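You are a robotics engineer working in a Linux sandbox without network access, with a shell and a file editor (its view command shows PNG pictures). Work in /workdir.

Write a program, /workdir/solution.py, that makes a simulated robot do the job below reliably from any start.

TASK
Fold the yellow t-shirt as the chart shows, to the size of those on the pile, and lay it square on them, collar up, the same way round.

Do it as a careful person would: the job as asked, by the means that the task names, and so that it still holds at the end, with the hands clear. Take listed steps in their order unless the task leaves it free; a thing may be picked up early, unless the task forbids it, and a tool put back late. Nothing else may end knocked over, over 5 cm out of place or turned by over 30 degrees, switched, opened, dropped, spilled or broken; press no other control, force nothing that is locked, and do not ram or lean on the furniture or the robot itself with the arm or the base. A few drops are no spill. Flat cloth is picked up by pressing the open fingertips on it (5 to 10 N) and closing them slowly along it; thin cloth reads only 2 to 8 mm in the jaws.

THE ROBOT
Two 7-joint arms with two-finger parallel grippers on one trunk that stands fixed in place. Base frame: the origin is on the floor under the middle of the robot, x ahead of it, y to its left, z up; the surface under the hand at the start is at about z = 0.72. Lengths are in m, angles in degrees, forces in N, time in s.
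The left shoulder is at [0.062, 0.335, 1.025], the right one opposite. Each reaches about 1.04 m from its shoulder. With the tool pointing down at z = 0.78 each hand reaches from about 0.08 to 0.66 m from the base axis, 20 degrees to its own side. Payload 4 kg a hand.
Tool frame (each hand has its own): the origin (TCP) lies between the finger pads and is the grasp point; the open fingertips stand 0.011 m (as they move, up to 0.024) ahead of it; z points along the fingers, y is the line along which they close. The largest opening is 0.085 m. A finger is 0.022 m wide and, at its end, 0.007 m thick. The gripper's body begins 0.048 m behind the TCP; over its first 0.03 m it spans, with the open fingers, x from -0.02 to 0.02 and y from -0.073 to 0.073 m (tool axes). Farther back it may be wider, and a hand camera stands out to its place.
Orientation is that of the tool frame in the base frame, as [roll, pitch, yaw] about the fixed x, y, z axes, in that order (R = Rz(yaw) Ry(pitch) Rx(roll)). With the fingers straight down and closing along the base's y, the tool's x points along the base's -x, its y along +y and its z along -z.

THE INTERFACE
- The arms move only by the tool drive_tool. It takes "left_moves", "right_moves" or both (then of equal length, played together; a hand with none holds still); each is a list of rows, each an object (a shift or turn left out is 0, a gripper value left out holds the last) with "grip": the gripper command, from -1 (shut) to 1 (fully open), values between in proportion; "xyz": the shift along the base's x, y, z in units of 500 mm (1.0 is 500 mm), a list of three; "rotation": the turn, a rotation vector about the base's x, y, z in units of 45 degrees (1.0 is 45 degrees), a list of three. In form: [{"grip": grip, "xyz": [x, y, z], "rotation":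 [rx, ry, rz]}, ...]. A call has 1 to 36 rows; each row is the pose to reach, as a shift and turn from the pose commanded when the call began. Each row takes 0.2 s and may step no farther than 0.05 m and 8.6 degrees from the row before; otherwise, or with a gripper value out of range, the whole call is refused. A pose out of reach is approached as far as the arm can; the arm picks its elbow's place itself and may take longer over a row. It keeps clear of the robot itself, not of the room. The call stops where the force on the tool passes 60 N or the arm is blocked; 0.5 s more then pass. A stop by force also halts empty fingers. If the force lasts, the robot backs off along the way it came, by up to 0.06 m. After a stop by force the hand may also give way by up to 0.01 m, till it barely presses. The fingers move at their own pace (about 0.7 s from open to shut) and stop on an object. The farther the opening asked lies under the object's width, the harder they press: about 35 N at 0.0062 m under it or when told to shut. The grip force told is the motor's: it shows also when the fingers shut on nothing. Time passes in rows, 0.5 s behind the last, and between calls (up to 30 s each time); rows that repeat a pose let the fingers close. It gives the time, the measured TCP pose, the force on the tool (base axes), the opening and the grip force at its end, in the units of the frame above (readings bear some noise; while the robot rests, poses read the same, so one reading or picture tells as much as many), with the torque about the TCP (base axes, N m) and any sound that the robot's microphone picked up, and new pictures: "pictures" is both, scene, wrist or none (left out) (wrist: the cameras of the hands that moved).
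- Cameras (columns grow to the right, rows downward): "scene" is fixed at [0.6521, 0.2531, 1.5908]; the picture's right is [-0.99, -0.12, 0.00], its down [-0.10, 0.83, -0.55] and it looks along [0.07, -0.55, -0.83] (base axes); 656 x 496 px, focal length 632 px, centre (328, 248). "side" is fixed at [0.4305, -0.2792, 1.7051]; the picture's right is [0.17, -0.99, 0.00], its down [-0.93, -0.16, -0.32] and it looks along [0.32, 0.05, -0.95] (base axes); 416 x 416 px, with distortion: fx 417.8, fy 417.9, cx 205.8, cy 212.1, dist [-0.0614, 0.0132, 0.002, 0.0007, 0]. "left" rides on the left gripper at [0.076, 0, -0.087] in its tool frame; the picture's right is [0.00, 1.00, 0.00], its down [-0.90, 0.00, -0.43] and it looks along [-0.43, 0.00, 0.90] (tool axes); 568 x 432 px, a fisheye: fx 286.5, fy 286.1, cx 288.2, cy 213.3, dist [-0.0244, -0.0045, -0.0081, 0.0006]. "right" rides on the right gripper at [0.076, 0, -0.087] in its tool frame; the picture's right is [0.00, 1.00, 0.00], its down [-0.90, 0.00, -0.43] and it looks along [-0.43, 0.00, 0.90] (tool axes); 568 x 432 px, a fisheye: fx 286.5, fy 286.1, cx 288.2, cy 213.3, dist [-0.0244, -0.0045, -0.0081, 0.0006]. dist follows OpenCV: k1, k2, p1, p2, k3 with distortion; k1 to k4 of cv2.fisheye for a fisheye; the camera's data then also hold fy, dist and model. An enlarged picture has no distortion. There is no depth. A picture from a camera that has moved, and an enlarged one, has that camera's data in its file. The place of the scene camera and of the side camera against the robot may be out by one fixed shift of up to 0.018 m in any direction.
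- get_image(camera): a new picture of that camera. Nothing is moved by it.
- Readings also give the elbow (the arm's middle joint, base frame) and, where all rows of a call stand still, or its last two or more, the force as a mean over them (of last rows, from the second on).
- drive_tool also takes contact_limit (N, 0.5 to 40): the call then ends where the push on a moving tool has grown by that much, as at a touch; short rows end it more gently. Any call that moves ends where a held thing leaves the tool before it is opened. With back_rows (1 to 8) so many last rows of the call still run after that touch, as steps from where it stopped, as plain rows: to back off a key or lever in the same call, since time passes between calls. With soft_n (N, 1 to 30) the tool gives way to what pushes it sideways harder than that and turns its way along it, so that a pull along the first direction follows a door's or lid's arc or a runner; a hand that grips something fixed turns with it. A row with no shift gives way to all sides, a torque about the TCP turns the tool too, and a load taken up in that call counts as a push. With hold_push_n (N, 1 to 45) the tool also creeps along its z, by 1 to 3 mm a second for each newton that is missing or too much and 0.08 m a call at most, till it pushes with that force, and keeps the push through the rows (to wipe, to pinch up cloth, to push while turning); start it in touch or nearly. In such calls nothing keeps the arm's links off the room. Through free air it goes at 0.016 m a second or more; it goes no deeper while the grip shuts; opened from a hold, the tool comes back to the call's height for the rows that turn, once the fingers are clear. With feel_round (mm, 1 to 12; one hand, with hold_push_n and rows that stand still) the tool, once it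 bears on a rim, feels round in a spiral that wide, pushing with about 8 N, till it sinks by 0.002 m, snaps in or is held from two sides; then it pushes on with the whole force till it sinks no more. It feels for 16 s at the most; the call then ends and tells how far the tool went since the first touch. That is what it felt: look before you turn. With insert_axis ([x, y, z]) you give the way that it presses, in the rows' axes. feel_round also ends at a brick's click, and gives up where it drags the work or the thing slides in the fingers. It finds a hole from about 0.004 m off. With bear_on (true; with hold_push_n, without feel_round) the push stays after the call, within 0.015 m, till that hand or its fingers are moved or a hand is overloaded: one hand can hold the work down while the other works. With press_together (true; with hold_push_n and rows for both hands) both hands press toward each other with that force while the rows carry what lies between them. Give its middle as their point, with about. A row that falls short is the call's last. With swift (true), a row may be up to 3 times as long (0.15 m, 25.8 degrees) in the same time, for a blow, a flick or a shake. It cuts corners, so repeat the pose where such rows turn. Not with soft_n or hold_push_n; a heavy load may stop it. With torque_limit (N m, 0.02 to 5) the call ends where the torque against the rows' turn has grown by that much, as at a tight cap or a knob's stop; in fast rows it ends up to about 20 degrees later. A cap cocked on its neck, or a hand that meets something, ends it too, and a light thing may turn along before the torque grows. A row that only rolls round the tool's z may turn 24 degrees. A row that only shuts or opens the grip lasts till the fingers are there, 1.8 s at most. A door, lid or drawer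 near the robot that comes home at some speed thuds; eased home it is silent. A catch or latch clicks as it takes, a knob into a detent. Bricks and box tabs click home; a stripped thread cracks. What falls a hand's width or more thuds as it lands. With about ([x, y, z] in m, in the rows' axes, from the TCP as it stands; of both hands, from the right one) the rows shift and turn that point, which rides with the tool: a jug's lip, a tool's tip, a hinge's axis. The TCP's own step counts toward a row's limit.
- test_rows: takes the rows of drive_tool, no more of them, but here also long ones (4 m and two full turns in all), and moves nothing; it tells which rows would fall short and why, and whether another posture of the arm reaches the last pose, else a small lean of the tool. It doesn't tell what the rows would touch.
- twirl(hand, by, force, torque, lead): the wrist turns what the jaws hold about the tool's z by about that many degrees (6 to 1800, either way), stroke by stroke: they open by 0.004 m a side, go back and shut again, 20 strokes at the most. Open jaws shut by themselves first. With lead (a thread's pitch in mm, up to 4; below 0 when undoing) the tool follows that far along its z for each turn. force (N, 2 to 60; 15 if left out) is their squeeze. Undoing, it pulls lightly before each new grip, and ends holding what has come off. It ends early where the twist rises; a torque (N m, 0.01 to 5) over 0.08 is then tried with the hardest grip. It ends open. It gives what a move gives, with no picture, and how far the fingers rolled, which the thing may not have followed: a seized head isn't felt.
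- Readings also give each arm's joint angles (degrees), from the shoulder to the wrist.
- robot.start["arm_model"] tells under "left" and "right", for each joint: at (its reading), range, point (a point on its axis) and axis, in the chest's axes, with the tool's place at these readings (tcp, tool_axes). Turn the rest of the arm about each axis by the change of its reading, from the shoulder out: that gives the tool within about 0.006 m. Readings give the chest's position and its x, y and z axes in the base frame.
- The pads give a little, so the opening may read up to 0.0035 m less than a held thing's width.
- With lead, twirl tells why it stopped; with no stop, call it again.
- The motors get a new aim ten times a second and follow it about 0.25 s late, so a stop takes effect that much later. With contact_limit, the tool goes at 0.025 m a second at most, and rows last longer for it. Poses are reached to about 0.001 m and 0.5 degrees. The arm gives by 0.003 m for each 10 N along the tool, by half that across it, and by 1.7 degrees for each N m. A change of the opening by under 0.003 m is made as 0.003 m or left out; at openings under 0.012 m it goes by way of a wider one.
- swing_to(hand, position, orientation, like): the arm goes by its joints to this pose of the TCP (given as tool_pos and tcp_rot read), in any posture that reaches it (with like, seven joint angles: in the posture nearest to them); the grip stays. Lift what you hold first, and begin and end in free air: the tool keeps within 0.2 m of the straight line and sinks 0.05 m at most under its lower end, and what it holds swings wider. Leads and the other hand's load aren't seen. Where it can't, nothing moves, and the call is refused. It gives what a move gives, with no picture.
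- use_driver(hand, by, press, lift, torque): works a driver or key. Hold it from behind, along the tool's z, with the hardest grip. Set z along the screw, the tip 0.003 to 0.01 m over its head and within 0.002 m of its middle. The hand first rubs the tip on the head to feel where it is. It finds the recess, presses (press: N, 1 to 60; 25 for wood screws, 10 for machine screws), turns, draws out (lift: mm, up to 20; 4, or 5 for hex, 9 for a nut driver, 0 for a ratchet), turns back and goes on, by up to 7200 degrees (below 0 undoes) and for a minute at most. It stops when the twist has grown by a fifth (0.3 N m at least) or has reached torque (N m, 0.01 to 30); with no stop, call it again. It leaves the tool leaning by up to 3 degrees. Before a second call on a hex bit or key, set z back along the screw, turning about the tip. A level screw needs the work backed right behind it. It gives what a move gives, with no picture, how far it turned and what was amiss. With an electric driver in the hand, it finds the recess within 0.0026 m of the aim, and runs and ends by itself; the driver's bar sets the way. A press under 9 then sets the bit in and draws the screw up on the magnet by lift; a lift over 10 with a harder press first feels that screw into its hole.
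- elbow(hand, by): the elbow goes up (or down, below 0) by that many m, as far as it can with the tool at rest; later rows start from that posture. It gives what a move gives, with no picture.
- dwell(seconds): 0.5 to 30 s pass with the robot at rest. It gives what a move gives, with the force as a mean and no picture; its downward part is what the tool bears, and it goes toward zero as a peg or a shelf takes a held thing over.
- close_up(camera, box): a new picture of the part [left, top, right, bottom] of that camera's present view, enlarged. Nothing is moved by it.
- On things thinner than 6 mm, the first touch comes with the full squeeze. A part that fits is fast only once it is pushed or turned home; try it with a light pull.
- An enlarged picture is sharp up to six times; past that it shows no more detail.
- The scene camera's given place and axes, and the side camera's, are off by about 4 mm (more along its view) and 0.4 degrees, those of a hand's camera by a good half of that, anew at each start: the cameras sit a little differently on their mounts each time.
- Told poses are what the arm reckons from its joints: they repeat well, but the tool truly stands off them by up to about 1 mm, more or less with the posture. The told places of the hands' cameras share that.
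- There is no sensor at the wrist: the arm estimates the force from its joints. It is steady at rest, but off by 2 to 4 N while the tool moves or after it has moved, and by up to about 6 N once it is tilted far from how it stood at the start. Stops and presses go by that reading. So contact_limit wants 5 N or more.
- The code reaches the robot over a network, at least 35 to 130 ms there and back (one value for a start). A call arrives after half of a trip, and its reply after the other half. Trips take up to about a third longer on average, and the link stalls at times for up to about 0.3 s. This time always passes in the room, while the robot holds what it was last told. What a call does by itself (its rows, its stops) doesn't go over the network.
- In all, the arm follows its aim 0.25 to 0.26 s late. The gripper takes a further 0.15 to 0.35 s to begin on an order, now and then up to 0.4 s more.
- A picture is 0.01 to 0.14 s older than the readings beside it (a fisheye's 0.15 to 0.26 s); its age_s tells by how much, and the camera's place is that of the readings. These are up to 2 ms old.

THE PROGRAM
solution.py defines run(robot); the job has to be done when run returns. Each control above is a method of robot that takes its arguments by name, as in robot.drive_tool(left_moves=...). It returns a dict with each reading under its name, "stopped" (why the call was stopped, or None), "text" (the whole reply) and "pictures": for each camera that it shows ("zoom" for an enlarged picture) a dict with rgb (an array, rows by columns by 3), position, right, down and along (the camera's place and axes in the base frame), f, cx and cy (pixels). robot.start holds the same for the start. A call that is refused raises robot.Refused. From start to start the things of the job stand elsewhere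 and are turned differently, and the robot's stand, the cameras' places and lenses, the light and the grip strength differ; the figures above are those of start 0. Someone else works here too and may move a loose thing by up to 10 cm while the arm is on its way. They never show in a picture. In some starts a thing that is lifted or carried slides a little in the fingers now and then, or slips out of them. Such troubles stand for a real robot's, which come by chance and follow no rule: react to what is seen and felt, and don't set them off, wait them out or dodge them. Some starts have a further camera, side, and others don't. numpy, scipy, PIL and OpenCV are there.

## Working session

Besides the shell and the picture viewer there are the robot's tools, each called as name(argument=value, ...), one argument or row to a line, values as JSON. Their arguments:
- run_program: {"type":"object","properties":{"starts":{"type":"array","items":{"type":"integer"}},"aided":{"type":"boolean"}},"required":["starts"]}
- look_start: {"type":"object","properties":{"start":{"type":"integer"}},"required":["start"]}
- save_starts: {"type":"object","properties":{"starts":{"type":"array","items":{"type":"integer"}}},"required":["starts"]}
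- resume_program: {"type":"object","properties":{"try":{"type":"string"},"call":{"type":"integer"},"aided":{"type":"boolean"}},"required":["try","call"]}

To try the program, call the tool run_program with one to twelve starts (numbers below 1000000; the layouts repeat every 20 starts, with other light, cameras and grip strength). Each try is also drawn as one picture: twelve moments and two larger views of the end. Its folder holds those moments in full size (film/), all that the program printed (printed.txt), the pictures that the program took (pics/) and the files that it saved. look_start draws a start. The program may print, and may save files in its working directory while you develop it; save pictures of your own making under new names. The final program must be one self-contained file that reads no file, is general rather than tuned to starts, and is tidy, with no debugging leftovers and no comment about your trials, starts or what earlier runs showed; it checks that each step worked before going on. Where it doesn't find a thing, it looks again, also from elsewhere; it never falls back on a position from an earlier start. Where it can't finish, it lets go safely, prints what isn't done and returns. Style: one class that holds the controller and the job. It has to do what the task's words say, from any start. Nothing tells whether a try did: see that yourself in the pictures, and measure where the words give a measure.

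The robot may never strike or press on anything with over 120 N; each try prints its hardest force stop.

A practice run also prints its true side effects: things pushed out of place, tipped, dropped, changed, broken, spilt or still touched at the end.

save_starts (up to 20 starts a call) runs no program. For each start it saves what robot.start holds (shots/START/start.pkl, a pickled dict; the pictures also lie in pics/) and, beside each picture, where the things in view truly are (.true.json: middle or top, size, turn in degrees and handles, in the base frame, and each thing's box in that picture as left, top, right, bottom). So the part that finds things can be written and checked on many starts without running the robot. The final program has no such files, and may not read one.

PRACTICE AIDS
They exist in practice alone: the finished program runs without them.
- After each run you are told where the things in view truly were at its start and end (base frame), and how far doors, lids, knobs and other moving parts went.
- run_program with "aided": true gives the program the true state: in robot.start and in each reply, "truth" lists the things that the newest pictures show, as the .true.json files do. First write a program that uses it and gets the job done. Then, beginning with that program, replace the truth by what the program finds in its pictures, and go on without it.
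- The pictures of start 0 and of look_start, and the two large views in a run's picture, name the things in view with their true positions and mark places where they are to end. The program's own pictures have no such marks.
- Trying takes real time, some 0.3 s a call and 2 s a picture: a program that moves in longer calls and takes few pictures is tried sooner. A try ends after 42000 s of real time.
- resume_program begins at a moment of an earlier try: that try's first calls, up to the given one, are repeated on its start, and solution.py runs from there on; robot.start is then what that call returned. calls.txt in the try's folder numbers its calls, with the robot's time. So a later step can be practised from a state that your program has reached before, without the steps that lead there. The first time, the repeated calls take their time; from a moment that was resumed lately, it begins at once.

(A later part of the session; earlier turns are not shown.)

```bash
cd /workdir; cat src/00_head.py src/10_vision.py
```

```text
"""Spread a crumpled t-shirt, fold it as the chart shows and lay it on the pile."""
import math
from collections import namedtuple

import cv2
import numpy as np
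from scipy import ndimage, optimize
from scipy.spatial.transform import Rotation

TABLE_Z = 0.72
HANDS = ("left", "right")
SIDE = {"left": 1, "right": -1}
OTHER = {"left": "right", "right": "left"}
SHOULDER = {"left": np.array([0.06, 0.33, 1.025]), "right": np.array([0.06, -0.33, 1.025])}
UPPER_ARM, FOREARM, WRIST_TO_TCP = 0.4208, 0.3143, 0.3094
CAMERA_ON_TOOL = np.array([0.076, 0.0, -0.087])
CAMERA_TILT = 25.4
WIDE = 0.085
UP = np.array([0.0, 0.0, 1.0])

PILE_SIZE = (0.229, 0.189)
PILE_HEIGHT = 0.041
# The left half of a folded shirt's outline, as (toward the collar, to the left) from its middle.
FOLDED = np.array([(-0.112, 0), (-0.108, 0.083), (0.092, 0.093), (0.101, 0.065), (0.114, 0.048), (0.102, 0)])
SHIRT_LENGTH = 0.447
SHIRT_HALF = 0.155
SLEEVE_TIP = (0.338, 0.26)
HANG_HEIGHT = 0.48
CREASE = (0.082, 0.09)
# The left half of the flat shirt's body, as (from the hem, from the middle): hem, armpit, shoulder, collar.
BODY = np.array([(0, 0), (0, SHIRT_HALF), (0.262, SHIRT_HALF), (0.398, 0.13), (0.432, 0.055), (SHIRT_LENGTH, 0.045), (0.436, 0)])

# A hand's pose: the point between its fingertips; the heading of its camera when it stands upright; its slant
# (where the fingers point, as a level vector in degrees); its opening; the longest step of a row on the way there.
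Pose = namedtuple("Pose", "tip facing slant width step", defaults=(0.045,))
SLANTS = np.array([(x, y) for x in range(-100, 101, 2) for y in range(-100, 101, 2) if x * x + y * y <= 100 ** 2], float)

# The table seen from straight above, as masks on a grid whose cell [i, j] lies at origin + res * (i, j).
View = namedtuple("View", "origin res seen table cloth ink light")


class Setback(Exception):
    """A step did not work; the shirt has to be looked at afresh."""


def unit(v):
    v = np.asarray(v, float)
    return v / np.linalg.norm(v)


def along(angle):
    return np.array([math.cos(math.radians(angle)), math.sin(math.radians(angle))])


def angle_of(v):
    return math.degrees(math.atan2(v[1], v[0]))


def wrap(angle):
    return (angle + 180) % 360 - 180


def left_of(v):
    return np.array([-v[1], v[0]])


def place(frame, s, t=0.0):
    """The point s ahead and t to the left in a frame (x, y, heading)."""
    ahead = along(frame[2])
    return np.asarray(frame[:2]) + np.multiply.outer(s, ahead) + np.multiply.outer(t, left_of(ahead))


def local(frame, points):
    """Points as (ahead, left) in a frame."""
    ahead = along(frame[2])
    return (np.asarray(points) - frame[:2]) @ np.column_stack([ahead, left_of(ahead)])


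def above(xy, height):
    return np.array([xy[0], xy[1], TABLE_Z + height])


def rotation_of(pose):
    slant = Rotation.from_rotvec([pose.slant[1], -pose.slant[0], 0], degrees=True)
    return slant * Rotation.from_euler("ZX", [pose.facing, 180], degrees=True)


def finger_lead(width):
    """How far the fingertips stand ahead of the TCP at this opening."""
    return float(np.interp(width, [0, 0.02, 0.04, 0.06, WIDE], [0.0239, 0.0237, 0.0225, 0.0188, 0.011]))


def tcp_of(pose):
    return pose.tip - rotation_of(pose).apply(UP) * finger_lead(pose.width)


def shifted(pose, by, **changes):
    return pose._replace(tip=pose.tip + by, **changes)


def blend(a, b, f):
    return Pose(*(start + (end - start) * f for start, end in zip(a, b)))


def height_of(pose):
    """How high the fingers' lowest corner is."""
    return pose.tip[2] - TABLE_Z - np.abs(rotation_of(pose).as_matrix()[2, :2]) @ [0.011, pose.width / 2 + 0.007]


def resting(pose, xy, height, **changes):
    """The pose with the middle of the fingers over xy and their lowest corner this high."""
    pose = pose._replace(tip=above(xy, 0), **changes)
    return shifted(pose, UP * (height - height_of(pose)))


def bearing(hand, point):
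    return angle_of(np.asarray(point)[:2] - SHOULDER[hand][:2])


def distance(hand, points):
    return np.linalg.norm(np.asarray(points)[..., :2] - SHOULDER[hand][:2], axis=-1)


def strain(hand, tip, slants):
    """For each slant, how many degrees of it the arm would mind at this point; infinite where it can't."""
    tilt = np.radians(np.linalg.norm(slants, axis=-1, keepdims=True))
    fingers = np.hstack([np.radians(slants) * np.sinc(tilt / math.pi), -np.cos(tilt)])
    wrist = tip - fingers * (WRIST_TO_TCP + finger_lead(0)) - SHOULDER[hand]
    span = np.linalg.norm(wrist, axis=1)
    opening = np.clip((FOREARM ** 2 + span ** 2 - UPPER_ARM ** 2) / (2 * FOREARM * span), -1, 1)
    forearm = np.arcsin(wrist[:, 2] / span) - np.arccos(opening)
    outward = (fingers[:, :2] * wrist[:, :2]).sum(1) / np.linalg.norm(wrist[:, :2], axis=1)
    bend = np.degrees(forearm - np.arctan2(fingers[:, 2], outward))
    possible = (span > 0.29) & (span < 0.726) & ((bend > 18) | (span > 0.68))
    return np.where(possible, 600 * np.maximum(span - 0.69, 0), np.inf)


def reach(hand, xy, height, facing, slant, most=66, step=0.045):
    """A shut hand's pose over xy within the arm's reach, with a slant as near to this one as can be."""
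    slants = SLANTS[np.linalg.norm(SLANTS, axis=1) <= most]
    cost = strain(hand, above(xy, height + 0.008), slants) + np.linalg.norm(slants - slant, axis=1)
    if np.isinf(cost.min()):
        raise Setback(f"the {hand} hand does not reach {np.round(xy, 2)}")
    return resting(Pose(None, facing, slants[np.argmin(cost)], 0.0, step), xy, height)


def gripper_points(pose):
    """Points on the outside of a gripper with its camera."""
    back = np.arange(0, 0.15, 0.012)
    half = np.interp(back, [0, 0.04, 0.065, 0.10, 0.15], [pose.width / 2 + 0.007, pose.width / 2 + 0.025, 0.072, 0.072, 0.045])
    thick = np.interp(back, [0.05, 0.07, 0.10, 0.12], [0.012, 0.022, 0.022, 0.045])
    points = [np.column_stack([x * thick, y * half, -back]) for x in (-1, 1) for y in (-1, -0.5, 0, 0.5, 1)]
    return pose.tip + rotation_of(pose).apply(np.vstack([*points, [(0.10, y, -0.10) for y in (-0.03, 0, 0.03)]]))


# ---- pictures ----

def project(picture, points):
    """Where points fall in a hand's picture (column, row), and whether they show there clear of the fingers."""
    offset = points - picture["position"]
    x, y, z = (offset @ picture[axis] for axis in ("right", "down", "along"))
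    if picture.get("model") == "fisheye":
        radius = np.hypot(x, y) + 1e-9
        theta = np.arctan2(radius, z)
        scale = theta * np.polyval([*picture["dist"][::-1], 1], theta ** 2) / radius
        shown = theta < 0.95
    else:
        scale = 1 / np.maximum(z, 0.01)
        shown = z > 0.01
    column = picture["f"] * x * scale + picture["cx"]
    row = picture.get("fy", picture["f"]) * y * scale + picture["cy"]
    rows, columns = picture["rgb"].shape[:2]
    shown &= (column > 1) & (column < columns - 2) & (row > 1) & (row < rows - 2)
    shown &= (y < 0.125 * z) | ((np.abs(x) < 0.30 * z) & (y < 0.38 * z))
    return column, row, shown


def top_view(picture, centre, half, res, height=0.002):
    """Sort what a picture shows on the plane at this height into table, yellow cloth and the blue of a print."""
    origin = np.asarray(centre, float) - half
    steps = np.arange(round(2 * half / res) + 1) * res
    x, y = np.meshgrid(origin[0] + steps, origin[1] + steps, indexing="ij")
    column, row, seen = project(picture, np.dstack([x, y, np.full_like(x, TABLE_Z + height)]))
    rgb = cv2.GaussianBlur(picture["rgb"].astype(np.float32), (0, 0), 0.9)
    rgb = cv2.remap(rgb, column.astype(np.float32), row.astype(np.float32), cv2.INTER_LINEAR)
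    if not seen.any():
        return View(origin, res, seen, seen, seen, seen, rgb[..., 0])
    blueness = np.log((rgb[..., 2] + 4) / (rgb[..., 0] + 4))
    light = rgb[..., 0] / np.percentile(rgb[..., 0][seen], 70)
    bluest = np.sort(blueness[seen & (light > 0.45)])
    level = bluest[max(len(bluest) // 2, len(bluest) - round(0.08 / res ** 2))]
    return View(origin, res, seen, seen & (np.abs(blueness - level) < 0.10) & (light > 0.3),
                seen & (blueness < level - 0.58), seen & (blueness > level + 0.22), light)


def disc(radius):
    size = 2 * max(1, round(radius)) + 1
    return cv2.getStructuringElement(cv2.MORPH_ELLIPSE, (size, size))


def morph(mask, operation, radius):
    return cv2.morphologyEx(mask.astype(np.uint8), operation, disc(radius)) > 0


def cells_of(view, mask):
    return view.origin + view.res * np.argwhere(mask)


def sample(view, image, points):
    index = np.moveaxis((np.asarray(points) - view.origin) / view.res, -1, 0)
    return ndimage.map_coordinates(image.astype(np.float32), index.reshape(2, -1), order=1).reshape(index.shape[1:])


def hull_mask(view, points):
    corners = cv2.convexHull(np.round(16 * (points - view.origin) / view.res).astype(np.int32)[:, ::-1].copy())
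    return cv2.fillConvexPoly(np.zeros(view.seen.shape, np.uint8), corners, 1, shift=4) > 0


def largest(mask):
    labels, count = ndimage.label(mask)
    return labels == 1 + np.argmax(np.bincount(labels.ravel())[1:]) if count else mask


def rectangle(frame, length, width):
    return place(frame, np.array([1, 1, -1, -1]) * length / 2, np.array([1, -1, -1, 1]) * width / 2)


def best_frame(cost, guess):
    simplex = guess + np.vstack([np.zeros(3), np.diag([0.01, 0.01, 5])])
    return optimize.minimize(cost, guess, method="Nelder-Mead", options={"initial_simplex": simplex, "xatol": 1e-3, "fatol": 1e-4}).x


def outline(half, spacing=0.008):
    """Points along the outline that has this left half, and the outward direction at each."""
    corners = np.vstack([half, half[-2::-1] * (1, -1)])
    points, normals = [], []
    for a, b in zip(corners, corners[1:]):
        count = math.ceil(np.linalg.norm(b - a) / spacing)
        points += [a + (b - a) * (k + 0.5) / count for k in range(count)]
        normals += [left_of(unit(b - a))] * count
    return np.array(points), np.array(normals)


def find_pile(picture, centre, half, res):
    """The frame (middle, heading of the collar) of the printed thing that has a folded shirt's outline, and its fit."""
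    view = top_view(picture, centre, half, res, PILE_HEIGHT - 0.011)
    solid = ndimage.binary_fill_holes(view.cloth | view.ink)
    blurred = cv2.GaussianBlur(solid.astype(np.float32), (0, 0), 0.005 / res)
    points, normals = outline(FOLDED)
    camera = picture["position"]

    def fit(frame):
        edge, outward = place(frame, *points.T), place((0, 0, frame[2]), *normals.T)
        foot = (camera[:2] - edge) * 0.02 / (camera[2] - TABLE_Z)
        edge += foot * ((foot * outward).sum(1) > 0)[:, None]
        return np.mean(sample(view, blurred, edge - 0.007 * outward) - sample(view, blurred, edge + 0.007 * outward))

    best = (None, 0.0)
    prints, count = ndimage.label(morph(view.ink & morph(solid, cv2.MORPH_ERODE, 0.02 / res), cv2.MORPH_DILATE, 0.012 / res))
    for label in range(1, count + 1):
        spot = cells_of(view, prints == label).mean(0)
        guess = max((np.append(place((*spot, heading), s, t), heading) for heading in range(-180, 180, 10)
                     for s in (0.045, 0.06) for t in (-0.02, -0.005)), key=fit)
        frame = best_frame(lambda frame: -fit(frame), guess)
        if fit(frame) > best[1]:
            best = (frame, fit(frame))
    return best


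def pile_mask(view, picture, pile):
    """The cells of a view of the table that the pile covers or hides."""
    corners = rectangle(pile, PILE_SIZE[0] + 0.02, PILE_SIZE[1] + 0.02)
    camera = picture["position"]
    spread = (camera[2] - TABLE_Z) / (camera[2] - TABLE_Z - PILE_HEIGHT)
    return hull_mask(view, np.vstack([corners, camera[:2] + (corners - camera[:2]) * spread]))


def front_edge(view, top, beside):
    """The table's edge toward the robot, as a frame on it that heads into the table."""
    points = cells_of(view, top & morph(beside, cv2.MORPH_DILATE, 1.5))
    points = points[np.linalg.norm(points, axis=1) < 0.9]
    best = np.zeros(len(points), bool)
    for heading in np.arange(-80, 80, 0.5):
        depth = points @ along(heading)
        counts, bins = np.histogram(depth, np.arange(0.0, 0.8, 0.008))
        near = np.abs(depth - bins[np.argmax(counts)] - 0.004) < 0.008
        if near.sum() > best.sum():
            best = near
    if best.sum() * view.res < 0.3:
        return None
    middle = points[best].mean(0)
    normal = np.linalg.svd(points[best] - middle, full_matrices=False)[2][1]
    return np.append(middle, angle_of(normal * np.sign(normal @ middle)))


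def plan_lane(view, blocked, edge, pile, shirt):
    """Where to spread the shirt: the frame of its hem at which both hands have the most reach and room to spare."""
    room = ndimage.distance_transform_edt(~blocked) * view.res - ndimage.distance_transform_edt(blocked) * view.res
    hems = np.stack(np.meshgrid(np.arange(0.3, 0.8, 0.005), np.arange(-0.7, 0.7, 0.005)), -1).reshape(-1, 2)
    hems = hems[np.abs(local(edge, hems)[:, 0] - 0.07) < 0.12]
    beside = (*pile[:2], edge[2])
    hems = hems[local(beside, hems)[:, 1] * local(beside, shirt)[1] > 0]
    s, t = (grid.ravel() for grid in np.meshgrid(np.linspace(0, SHIRT_LENGTH, 12), np.linspace(-1, 1, 7)))
    t = t * np.interp(s, [0.0, 0.18, 0.34, SHIRT_LENGTH], [SHIRT_HALF + 0.02, 0.2, 0.24, 0.1])
    best = (-np.inf,)
    for heading in range(-44, 41, 4):
        def at(s, t):
            return hems + place((0, 0, heading), s, t)

        lay = [1.045 - distance(hand, at(SHIRT_LENGTH, SIDE[hand] * 0.135)) for hand in HANDS]
        pick = [0.98 - distance(hand, at(0.34, SIDE[hand] * 0.135)) for hand in HANDS]
        fold = [0.98 - np.min([np.maximum(distance(hand, at(0.02, side * 0.14)), distance(OTHER[hand], at(0.335, side * 0.235)))
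                               for hand in HANDS], 0) for side in (1, -1)]
        inside = [local(edge, at(0, side * SHIRT_HALF))[:, 0] + 0.005 for side in (1, -1)]
        clear = sample(view, room, hems[:, None] + place((0, 0, heading), s, t)).T + 0.01
        margins = np.array([np.min(margin, 0) for margin in (lay, pick, fold, inside, clear)])
        askew = np.radians(np.abs(np.degrees(np.arctan2(*at(0.2, 0).T[::-1])) - heading))
        score = np.minimum(margins.min(0), 0.025) + 0.2 * np.minimum(margins, [[0.06], [0.1], [0.1], [0.04], [0.06]]).sum(0)
        score -= 0.03 * askew ** 2
        i = np.argmax(score)
        if score[i] > best[0]:
            best = (score[i], np.append(hems[i], heading), margins[:, i])
    return best[1:]


def widest_pair(points):
    """The two points of an outline that lie farthest apart."""
    hull = cv2.convexHull(points.astype(np.float32))[:, 0].astype(float)
    i, j = np.unravel_index(np.argmax(np.linalg.norm(hull[:, None] - hull, axis=2)), (len(hull),) * 2)
    return hull[i], hull[j]


def corner_toward(points, heading):
    """The cloth's outermost point in this direction, and the heading in which it sticks out."""
    tip = points[np.argmax(points @ along(heading))]
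    return tip, angle_of(tip - points[np.linalg.norm(points - tip, axis=1) < 0.04].mean(0))


def outermost(points, s, side):
    """How far to this side points (s, t) reach at this station."""
    near = np.abs(points[:, 0] - s) < 0.006
    return (side * points[near, 1]).max() if near.any() else 0.0


def fit_shirt(view, mask, heading, sides=(1, -1)):
    """The frame (middle of the hem, heading of the collar) of a shirt whose named sides lie spread, and its outline's errors."""
    outside = (ndimage.distance_transform_edt(~mask) - ndimage.distance_transform_edt(mask)) * view.res
    across = np.linspace(-0.12 if -1 in sides else -0.06, 0.12 if 1 in sides else 0.06, 17)
    s = np.concatenate([*(np.linspace(0.05, 0.22, 9) for _ in sides), np.interp(np.abs(across), BODY[:2:-1, 1], BODY[:2:-1, 0])])
    t = np.concatenate([*(np.full(9, side * SHIRT_HALF) for side in sides), across])

    def offsets(frame):
        return sample(view, outside, place(frame, s, t))

    def cost(frame):
        return np.log1p((offsets(frame) / 0.006) ** 2).mean()

    points = cells_of(view, mask)
    guesses = []
    for turned in heading + np.arange(-40, 41, 5):
        frame = (*points.mean(0), turned)
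        guesses.append(np.append(place(frame, local(frame, points)[:, 0].max() - SHIRT_LENGTH, -0.04 * sum(sides)), turned))
    frame = best_frame(cost, min(guesses, key=cost))
    return frame, offsets(frame)


def fit_box(points, heading):
    """The frame, length and width of the rectangle that best fits a folded thing lying about this way."""
    def extent(turned):
        return np.percentile(local((0, 0, turned), points), [2, 98], axis=0)

    heading = min(heading + np.arange(-40, 40.5, 0.5), key=lambda turned: np.prod(np.diff(extent(turned), axis=0)))
    low, high = extent(heading)
    return np.append(place((0, 0, heading), *(low + high) / 2), heading), *(high - low) / 0.96
```

```bash
cd /workdir; cat src/20_motion.py src/30_survey.py
```

```text
class ShirtFolder:
    def __init__(self, robot):
        self.robot = robot
        self.reply = robot.start
        self.aim = {hand: self.measured(hand, WIDE) for hand in HANDS}

    # ---- moving the arms ----

    def measured(self, hand, width):
        rot = Rotation.from_euler("xyz", self.reply[hand + "_tcp_rot"], degrees=True)
        fingers = rot.apply(UP)
        slant = along(angle_of(fingers)) * math.degrees(math.acos(np.clip(-fingers[2], -1, 1)))
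        pose = Pose(np.array(self.reply[hand + "_tool_pos"]) + fingers * finger_lead(width), 0.0, slant, width)
        facing = -(rotation_of(pose).inv() * rot).as_rotvec(degrees=True)[2]
        return pose._replace(facing=bearing(hand, pose.tip) + wrap(facing - bearing(hand, pose.tip)))

    def drive(self, rows, **options):
        """Send rows of poses; True if they all ran and the hands got to the last."""
        moves = {}
        for hand, poses in rows.items():
            start = self.aim[hand]
            moves[hand + "_moves"] = [
                {"grip": float(np.clip(2 * pose.width / WIDE - 1, -1, 1)),
                 "xyz": ((tcp_of(pose) - tcp_of(start)) / 0.5).tolist(),
                 "rotation": ((rotation_of(pose) * rotation_of(start).inv()).as_rotvec() / (math.pi / 4)).tolist()}
                for pose in poses]
        self.reply = self.robot.drive_tool(**moves, **options)
        arrived = not self.reply["stopped"]
        for hand, poses in rows.items():
            got = self.measured(hand, poses[-1].width)
            arrived &= np.linalg.norm(got.tip - poses[-1].tip) < 0.025
            arrived &= (rotation_of(got) * rotation_of(poses[-1]).inv()).magnitude() < 0.15
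        for hand, poses in rows.items():
            self.aim[hand] = poses[-1] if arrived and not options else self.measured(hand, poses[-1].width)
        return bool(arrived)

    @staticmethod
    def rows_needed(a, b):
        turn = 4 * max((rotation_of(blend(a, b, f + 0.25)) * rotation_of(blend(a, b, f)).inv()).magnitude() for f in (0, 0.375, 0.75))
        sway = 0.024 * turn + 1.6 * abs(finger_lead(b.width) - finger_lead(a.width))
        way = np.linalg.norm(b.tip - a.tip)
        return max(1, math.ceil(max(way / b.step, (way + sway) / 0.049, turn / 0.143) - 1e-6))

    def move(self, paths, **options):
        """Take the hands through their poses in step with each other."""
        rows = {hand: [] for hand in paths}
        last = {hand: self.aim[hand] for hand in paths}
        for i in range(max(len(path) for path in paths.values())):
            goal = {hand: path[min(i, len(path) - 1)] for hand, path in paths.items()}
            count = max(self.rows_needed(last[hand], goal[hand]) for hand in paths)
            for hand in paths:
                rows[hand] += [blend(last[hand], goal[hand], (k + 1) / count) for k in range(count)]
            last = goal
        total = len(next(iter(rows.values())))
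        return all(self.drive({hand: poses[i:i + 36] for hand, poses in rows.items()}, **options)
                   for i in range(0, total, 36))

    def go(self, paths, **options):
        if not self.move(paths, **options):
            raise Setback(self.reply["stopped"] or "an arm fell short")

    def go_pairs(self, *pairs):
        self.go({hand: [pair[hand] for pair in pairs] for hand in HANDS})

    def swing(self, hand, pose):
        """Go to a pose in free air with the elbow up, where it is clear of the walls and of the other arm."""
        like = [-SIDE[hand] * bearing(hand, pose.tip), 15, 0, 85, 0, 55, 0]
        try:
            self.reply = self.robot.swing_to(hand=hand, position=tcp_of(pose._replace(width=self.aim[hand].width)).tolist(),
                                             orientation=rotation_of(pose).as_euler("xyz", degrees=True).tolist(), like=like)
        except self.robot.Refused:
            return False
        self.aim[hand] = self.measured(hand, self.aim[hand].width)
        return not self.reply["stopped"]

    def straighten(self, hand):
        """Bring the elbow back up where it has wandered to the side."""
        if abs(self.reply[hand + "_joint angles"][2]) > 35:
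            self.swing(hand, self.aim[hand])

    @staticmethod
    def camera_pose(position, heading, pitch):
        """The pose that puts a hand's camera here, looking pitch degrees up from straight down."""
        pose = Pose(np.array(position), heading, along(heading) * (pitch + CAMERA_TILT), WIDE)
        return shifted(pose, -rotation_of(pose).apply(CAMERA_ON_TOOL - UP * finger_lead(WIDE)))

    def picture(self, hand):
        return self.robot.get_image(camera=hand)["pictures"][hand]

    def parked(self, hand, busy):
        """A pose of waiting, well to its own side of the place where the other hand is busy."""
        aside = max(local(self.edge, busy)[1] + SIDE[hand] * 0.45, local(self.edge, self.pile[:2])[1] - 0.38)
        aside -= local(self.edge, SHOULDER[hand][:2])[1]
        heading = self.edge[2] + math.degrees(math.asin(np.clip(aside / 0.54, -0.95, 0.95)))
        heading = SIDE[hand] * np.clip(SIDE[hand] * heading, -25, 60)
        return Pose(above(SHOULDER[hand][:2] + 0.54 * along(heading), 0.32), heading, 10 * along(heading), WIDE)

    def clear_of_table(self, hand):
        pose = self.aim[hand]
        return pose._replace(tip=above(pose.tip, max(0.10, pose.tip[2] - TABLE_Z)), step=0.045)

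    def clear_of_pile(self, pose):
        points = gripper_points(pose)
        over = (np.abs(local(self.pile, points[:, :2])) < np.array(PILE_SIZE) / 2 + 0.012).all(1)
        return not (over & (points[:, 2] < TABLE_Z + PILE_HEIGHT + 0.006)).any()

    @staticmethod
    def nearest_hand(*spots):
        return min(HANDS, key=lambda hand: max(distance(hand, spot) for spot in spots))

    # ---- finding the table, the pile and the shirt ----

    def survey(self):
        bearings = {hand: bearing(hand, self.aim[hand].tip) for hand in HANDS}

        def lookout(hand, reach, pitch):
            return self.camera_pose(above(SHOULDER[hand][:2] + reach * along(bearings[hand]), 0.50), bearings[hand], pitch)

        for hand in HANDS:
            self.swing(hand, lookout(hand, 0.50, 0))
        pictures = [self.picture(hand) for hand in HANDS]
        self.go({hand: [lookout(hand, 0.58, 20)] for hand in HANDS})
        pictures += [self.picture(hand) for hand in HANDS]
        return self.map_table(pictures)

    def map_table(self, pictures):
        centre, half, res = (0.6, 0.0), 0.95, 0.004
        self.pile, fit = max((find_pile(p, centre, half, res) for p in pictures), key=lambda f: f[1])
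        views = [top_view(picture, centre, half, res) for picture in pictures]
        view = views[0]
        table = largest(morph(np.any([v.table for v in views], 0), cv2.MORPH_OPEN, 5))
        cloth = np.any([v.cloth | v.ink for v in views], 0)
        beside = morph(np.any([v.seen & ~v.table for v in views], 0) & ~table & ~cloth, cv2.MORPH_OPEN, 4)
        self.edge = front_edge(view, table, beside)
        inward = local(self.edge, cells_of(view, view.seen | True))[:, 0].reshape(table.shape)
        labels, _ = ndimage.label(cloth & (inward > -0.05))
        on_table = np.isin(labels, labels[morph(table, cv2.MORPH_DILATE, 3) & (labels > 0)])
        pile = hull_mask(view, rectangle(self.pile, PILE_SIZE[0] + 0.01, PILE_SIZE[1] + 0.01))
        blocked = morph((inward > 0.03) & ~table & ~on_table, cv2.MORPH_OPEN, 5) | pile
        shirt = largest(morph(on_table & ~np.any([pile_mask(view, p, self.pile) for p in pictures], 0), cv2.MORPH_OPEN, 2))
        self.shirt_at = cells_of(view, shirt).mean(0)
        self.lane, margins = plan_lane(view, blocked, self.edge, self.pile, self.shirt_at)
        return view, table, blocked, shirt, margins, fit

    def look_from(self, hand, xy, height, heading, pitch):
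        other = OTHER[hand]
        self.go({hand: [self.clear_of_table(hand), self.camera_pose(above(xy, height), heading, pitch)],
                 other: [self.clear_of_table(other), self.parked(other, xy)]})
        for arm in HANDS:
            self.straighten(arm)
        return self.picture(hand)

    def see_shirt(self, middle, height=0.54, thick=0.004):
        """The table round this place from above, and which of it the shirt covers."""
        xy = middle - 0.26 * height * along(self.lane[2])
        picture = self.look_from(self.nearest_hand(middle), xy, height, self.lane[2], -3)
        view = top_view(picture, middle, 0.45, 0.002, thick)
        shirt = (view.cloth | view.ink) & ~pile_mask(view, picture, self.pile)
        return view, ndimage.binary_fill_holes(largest(morph(shirt, cv2.MORPH_OPEN, 2)))

    def see_pile(self):
        hand = self.nearest_hand(self.pile)
        heading = bearing(hand, self.pile)
        return self.look_from(hand, self.pile[:2] - 0.06 * along(heading), 0.46, heading, 0)
```

```bash
cd /workdir; cat src/40_spread.py src/50_fold.py
```

```text
    # ---- taking hold of cloth and letting go ----

    def holds(self, hand):
        return self.reply[hand + "_grip_width"] > 0.0012

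    def check_holds(self, hands=HANDS):
        if not all(self.holds(hand) for hand in hands):
            raise Setback("the cloth is not in the fingers")

    def straddle(self, hand, spot, outward, facing, tilt, thick=0.0, draw=0.004, width=0.04):
        """The poses, open and shut, of a pinch with one finger on the cloth at this spot and the other outward of it."""
        tilts = np.arange(-36, 67, 2)
        for turned in (0, 8, -8, 16, -16, 24, -24, 32, -32, 40, -40, 48, -48):
            out = along(facing + turned + math.copysign(90, wrap(outward - facing)))
            slants = np.outer(tilts, along(facing + turned)) - out * math.degrees(math.asin(thick / width))
            middle = spot + out * width / 2
            cost = strain(hand, above(middle, 0.008), slants) + np.abs(tilts - tilt) / 3
            for i in np.argsort(cost)[:np.sum(cost < 12 + abs(turned))]:
                pose = resting(Pose(None, facing + turned, slants[i], width), middle, 0.0005)
                if self.clear_of_pile(pose):
                    return pose, resting(pose, spot + out * draw, 0.0005, width=0.0)
        raise Setback(f"the {hand} hand has no room to pinch the cloth")

    def approach(self, poses):
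        """Bring these hands to just above these poses, and the other one out of the way."""
        paths = {hand: [self.clear_of_table(hand), shifted(pose, UP * 0.10), shifted(pose, UP * 0.055), shifted(pose, UP * 0.03)]
                 for hand, pose in poses.items()}
        for hand in set(HANDS) - set(poses):
            paths[hand] = [self.clear_of_table(hand), self.parked(hand, poses[OTHER[hand]].tip[:2])]
        self.go(paths)

    def pinch(self, grips, strokes=5):
        """Set the open fingertips on the cloth and close them along it."""
        self.approach({hand: grip[0] for hand, grip in grips.items()})
        rows = {}
        for hand, (opened, shut) in grips.items():
            self.aim[hand] = self.measured(hand, opened.width)
            sway = np.append(along(opened.facing), 0) * 0.0015
            rows[hand] = [shifted(opened, UP * 0.01), shifted(opened, UP * 0.003), opened]
            rows[hand] += [shifted(blend(opened, shut, min(1, k / strokes)), sway * (k % 2)) for k in range(1, strokes + 3)]
        self.go(rows)
        self.check_holds(grips)

    @staticmethod
    def letting_go(hand, pose, away, stroke=0.04):
        """Poses that open the fingers a little and stroke the cloth's edge down in this direction."""
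        way = ((0.002, 0), (0.004, 0), (0.006, 0), (stroke / 2, 0.001), (stroke, 0.004), (stroke + 0.005, 0.04))
        slant = reach(hand, pose.tip[:2] + away * stroke, height_of(pose), pose.facing, pose.slant).slant
        return [resting(pose, pose.tip[:2] + away * back, height_of(pose) + rise, width=0.028, step=0.045,
                        slant=pose.slant + (slant - pose.slant) * min(1, back / stroke)) for back, rise in way]

    def let_go(self):
        """Lower whatever the hands hold into the lane and open them."""
        for hand in HANDS:
            self.aim[hand] = self.measured(hand, self.aim[hand].width)
        if any(self.holds(hand) and self.aim[hand].width == 0 and height_of(self.aim[hand]) > 0.08 for hand in HANDS):
            self.move({hand: [self.pair(0.3, 0.3, 0.11, 35)[hand], self.pair(0.08, 0.05, 0.11, 25)[hand]]
                       for hand in HANDS if self.aim[hand].width == 0})
        self.move({hand: [shifted(self.aim[hand], UP * rise, width=0.04) for rise in (0.004, 0.008, 0.012, 0.016, 0.05)]
                   for hand in HANDS})

    # ---- spreading the shirt ----

    def pair(self, s, height, half, tilt, toe_in=20, step=0.045):
        """Poses of both hands side by side in the lane."""
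        return {hand: reach(hand, place(self.lane, s, SIDE[hand] * half), height, self.lane[2] - SIDE[hand] * toe_in,
                            tilt * along(self.lane[2] - SIDE[hand] * 20), 100, step) for hand in HANDS}

    def take_corners(self, corners, inset, toe_in=20, draw=0.02):
        """Pinch the cloth this far in from two of its corners, the left one with the left hand."""
        corners = dict(zip(HANDS, sorted(corners, key=lambda corner: -local(self.lane, corner[0])[1])))
        across = corners["left"][0] - corners["right"][0]
        heading = self.lane[2] + np.clip(wrap(angle_of(across) - 90 - self.lane[2]), -20, 20)
        grips = {}
        for hand, (tip, sticking_out) in corners.items():
            facing = heading - SIDE[hand] * toe_in
            outward = facing + SIDE[hand] * 90
            spot = tip - inset * along(sticking_out) - draw * along(outward)
            grips[hand] = self.straddle(hand, spot, outward, facing, 25 if np.linalg.norm(across) < 0.2 else 10, draw=draw)
        self.pinch(grips, 4 if draw > 0.015 else 5)

    def hold_up(self, widest, toe_in=20):
        """Lift the shirt clear of the table and draw it taut between the hands; gives half their distance."""
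        left, right = (self.aim[hand].tip[:2] for hand in HANDS)
        s = local(self.lane, (left + right) / 2)[0]
        half = min(max(0.07, np.linalg.norm(left - right) / 2 - 0.008), widest - 0.01)
        self.go_pairs({hand: shifted(self.aim[hand], UP * 0.06, step=0.03) for hand in HANDS},
                      self.pair((s + 0.25) / 2, 0.25, half, 30, (toe_in + 20) / 2), self.pair(0.25, HANG_HEIGHT, half, 45, toe_in),
                      self.pair(0.25, HANG_HEIGHT + 0.002, half, 45, toe_in))
        self.move({hand: [pose] for hand, pose in self.pair(0.25, HANG_HEIGHT, widest, 45, toe_in).items()}, contact_limit=5)
        self.check_holds()
        return np.linalg.norm(self.aim["left"].tip - self.aim["right"].tip) / 2 - 0.008

    def lay_down(self, half, end, toe_in=20, last_toe_in=20, splay=0, drop=0.015):
        """Draw the hanging shirt toward the robot onto the table, till the held end is at this place of the lane."""
        for end in np.arange(end, 0.2, 0.01):
            last = self.pair(end, drop, half, 30, last_toe_in, step=0.02)
            release = {hand: self.letting_go(hand, last[hand], -along(self.lane[2] - SIDE[hand] * splay)) for hand in HANDS}
            if all(self.clear_of_pile(pose) for hand in HANDS for pose in release[hand]):
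                break
        for far in np.arange(SHIRT_LENGTH + 0.05, 0.2, -0.01):
            try:
                way = [self.pair(far, HANG_HEIGHT, half, 45, toe_in), self.pair(far - 0.015, HANG_HEIGHT - 0.05, half, 45, toe_in),
                       self.pair((far + end) / 2, 0.23, half, 35, (toe_in + last_toe_in) / 2)]
                break
            except Setback:
                continue
        way += [self.pair(end + 0.04, drop + 0.03, half, 30, last_toe_in), last]
        self.go({hand: [pair[hand] for pair in way] + release[hand] for hand in HANDS})

    def sleeve_tip(self, frame, points, side):
        """The place (s, t) of this sleeve's upper outer corner."""
        points = local(frame, points)
        points = points[(points[:, 0] > 0.23) & (side * points[:, 1] > 0.1)]
        points = points[side * points[:, 1] > (side * points[:, 1]).max() - 0.02]
        s = max(points[:, 0].max() - 0.016, points[:, 0].mean())
        return s, side * outermost(points, s, side)

    def pull_sleeves(self, frame, points):
        """Take both sleeves by their ends and draw out the pleats that they fall into."""
        grips, goals = {}, {}
        for hand in HANDS:
            side = SIDE[hand]
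            s, t = self.sleeve_tip(frame, points, side)
            bite = np.clip(abs(t) - SHIRT_HALF - 0.012, 0.012, 0.022)
            grips[hand] = self.straddle(hand, place(frame, s, t - side * bite), frame[2] + side * 90, frame[2], 10)
            goals[hand] = place(frame, SLEEVE_TIP[0] - 0.016, side * (SLEEVE_TIP[1] - bite - 0.004))
        self.pinch(grips)

        def toward(hand, share, height):
            pose = grips[hand][1]
            return reach(hand, pose.tip[:2] + (goals[hand] - pose.tip[:2]) * share, height, pose.facing, pose.slant)

        self.move({hand: [toward(hand, 0.3, 0.015), toward(hand, 1, 0.012)] for hand in HANDS}, contact_limit=6)
        self.go({hand: self.letting_go(hand, resting(self.aim[hand], self.aim[hand].tip, 0.008), along(frame[2] + SIDE[hand] * 90), 0.02)
                 for hand in HANDS})

    # ---- folding ----

    def carry_over(self, goals, lies, swing=0, stroke=0.04):
        """Take the pinched edge in an arch to the goals, let it go at these heights and stroke it down."""
        starts = {hand: self.aim[hand] for hand in goals}
        count = max(8, *(math.ceil(np.linalg.norm(goals[hand] - starts[hand].tip[:2]) / 0.026) for hand in goals))
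        paths, releases = {}, {}
        for hand, start in starts.items():
            way = goals[hand] - start.tip[:2]
            last = reach(hand, goals[hand], lies[hand], start.facing, start.slant - unit(way) * swing)
            paths[hand] = [reach(hand, start.tip[:2] + way * (1 - math.cos(math.pi * f)) / 2,
                                 height_of(start) * (1 - f) + lies[hand] * f + 0.4 * np.linalg.norm(way) * math.sin(math.pi * f),
                                 start.facing, start.slant + (last.slant - start.slant) * f, 80) for f in np.linspace(0, 1, count + 1)[1:]]
            releases[hand] = self.letting_go(hand, paths[hand][-1], unit(way), min(stroke, 0.3 * np.linalg.norm(way)))
        self.go(paths)
        self.check_holds(goals)
        self.go(releases)

    def fold_side(self, frame, points, side, lie, swing=0, bite=0.022):
        """Take one side by its sleeve and its hem, and lay it over onto the back."""
        outline = local(frame, points)
        hem = outline[side * outline[:, 1] > 0.11, 0].min() + 0.018
        sleeve, tip = self.sleeve_tip(frame, points, side)
        spots = [place(frame, hem, side * (outermost(outline, hem + 0.01, side) - bite)), place(frame, sleeve, tip - side * bite)]
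        hands = min((HANDS, HANDS[::-1]), key=lambda hands: max(map(distance, hands, spots)))
        crease = np.append(place(frame, 0, side * CREASE[0]), frame[2] + side * math.degrees((CREASE[1] - CREASE[0]) / 0.4))
        self.pinch({hand: self.straddle(hand, spot, frame[2] + side * 90, frame[2], tilt)
                    for hand, spot, tilt in zip(hands, spots, (25, 10))})
        goals = {hand: place(crease, *local(crease, spot) * (1, -1) + (0, side * 0.008)) for hand, spot in zip(hands, spots)}
        self.carry_over(goals, dict(zip(hands, (0.010, lie))), swing)

    def take_end(self, frame, spots, outward, thick, width):
        """Pinch an end of the folded shirt at two spots, with the hands leaning apart."""
        far = max(HANDS, key=lambda hand: distance(hand, spots[hand]))
        self.pinch({hand: self.straddle(hand, spots[hand], outward, frame[2] - SIDE[far] * 90, 30 if hand == far else -14,
                                        thick, width=width) for hand in HANDS}, 6)

    def fold_hem(self, frame, points, bite=0.026, pull=0.10):
        """Draw the strip a little toward the robot by its hem, and lay the hem up to the collar."""
        outline = local(frame, points)
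        top = outline[np.abs(outline[:, 1]) < 0.06, 0].max()
        across = {hand: SIDE[hand] * 0.054 for hand in HANDS}
        held = {hand: outline[np.abs(outline[:, 1] - t) < 0.008, 0].min() + bite for hand, t in across.items()}
        self.take_end(frame, {hand: place(frame, held[hand], across[hand]) for hand in HANDS}, frame[2] + 180, 0.004, 0.045)
        self.go({hand: [reach(hand, place(frame, held[hand] - pull, across[hand]), 0.02, self.aim[hand].facing, self.aim[hand].slant,
                              step=0.025)] for hand in HANDS})
        crease = top - pull - PILE_SIZE[0]
        self.carry_over({hand: place(frame, 2 * crease - (held[hand] - pull) - 0.014, across[hand]) for hand in HANDS},
                        dict.fromkeys(HANDS, 0.024))

    def turning_place(self):
        """The frame for the packet, collar toward the robot, at which both hands best reach its far corners."""
        best = (np.inf,)
        for middle in place(self.lane, *(grid.ravel() for grid in np.meshgrid(np.arange(0.08, 0.25, 0.01), np.arange(-0.15, 0.16, 0.01)))):
            beside_pile = np.linalg.norm(np.maximum(np.abs(local(self.pile, middle)) - np.array(PILE_SIZE) / 2, 0))
            if beside_pile < 0.17 or local(self.edge, middle)[0] < 0.15:
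                continue
            for heading in range(-30, 31, 5):
                wrists = [distance(hand, place((*middle, heading), 0.11, SIDE[hand] * 0.24)) for hand in HANDS]
                cost = max(wrists) + 0.02 * (heading / 30) ** 2
                if cost < best[0]:
                    best = (cost, np.append(middle, heading + 180))
        return best[1]

    def turn_round(self, frame, goal, force, width):
        """Press the open fingertips on the packet and turn it on the table till its frame is the goal."""
        hand = self.nearest_hand(frame, goal)
        turn = wrap(goal[2] - frame[2])
        facing = bearing(hand, frame) - turn / 2
        start = Pose(above(frame, 0.028), facing, np.zeros(2), width)
        self.approach({hand: start})
        self.move({hand: [resting(start, frame, 0.004)]}, contact_limit=5)
        pressed = self.aim[hand]
        self.move({hand: [pressed._replace(tip=np.append(goal[:2], pressed.tip[2]), facing=facing + turn, step=0.012)]}, hold_push_n=force)
        self.go({hand: [shifted(self.aim[hand], UP * 0.05, step=0.025)]})

    def turn_onto_pile(self, frame, length, width, bite=0.03, beyond=0.0):
        """Lift the packet by its fold, which lies away from the robot, and lay it face up on the pile."""
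        ahead = np.append(frame[:2], wrap(frame[2] + 180))
        half = width / 2 - 0.024
        self.take_end(ahead, {hand: place(ahead, length / 2 - bite, SIDE[hand] * half) for hand in HANDS}, ahead[2], 0.01, 0.055)
        grips = dict(self.aim)
        hang = length - bite

        def both(where, s, height, tilt, step=0.03):
            turn = Rotation.from_euler("z", where[2] - ahead[2], degrees=True).as_matrix()[:2, :2]
            inward = {hand: np.clip(-SIDE[hand] * local((0, 0, ahead[2]), grips[hand].slant)[1], 14, 30) for hand in HANDS}
            return {hand: reach(hand, place(where, s, SIDE[hand] * half), height, grips[hand].facing + where[2] - ahead[2],
                                place((0, 0, where[2]), tilt, -SIDE[hand] * inward[hand]), 100, step) for hand in HANDS}

        top = PILE_HEIGHT + hang + 0.035
        near = -length / 2 + bite
        for far in np.arange(length / 2 + beyond, 0, -0.01):
            try:
                way = [both(self.pile, far, top, 20), both(self.pile, far - 0.008, PILE_HEIGHT + hang - 0.01, 20)]
                break
            except Setback:
                continue
        self.go_pairs(both(ahead, length / 2 - bite - 0.01, 0.04, 0, 0.02), both(ahead, 0, hang * 0.8, 5), both(ahead, -0.03, top, 10),
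                      both((ahead + self.pile) / 2, 0.03, top, 15), way[0])
        self.check_holds()
        self.hanging()
        way = [way[1], both(self.pile, (far + near) / 2, PILE_HEIGHT + hang * 0.58, 30), both(self.pile, near + 0.03, PILE_HEIGHT + 0.05, 35),
               both(self.pile, near, PILE_HEIGHT + 0.008, 35, 0.015)]
        self.go({hand: [pair[hand] for pair in way] + self.letting_go(hand, way[-1][hand], -along(self.pile[2])) for hand in HANDS})
```

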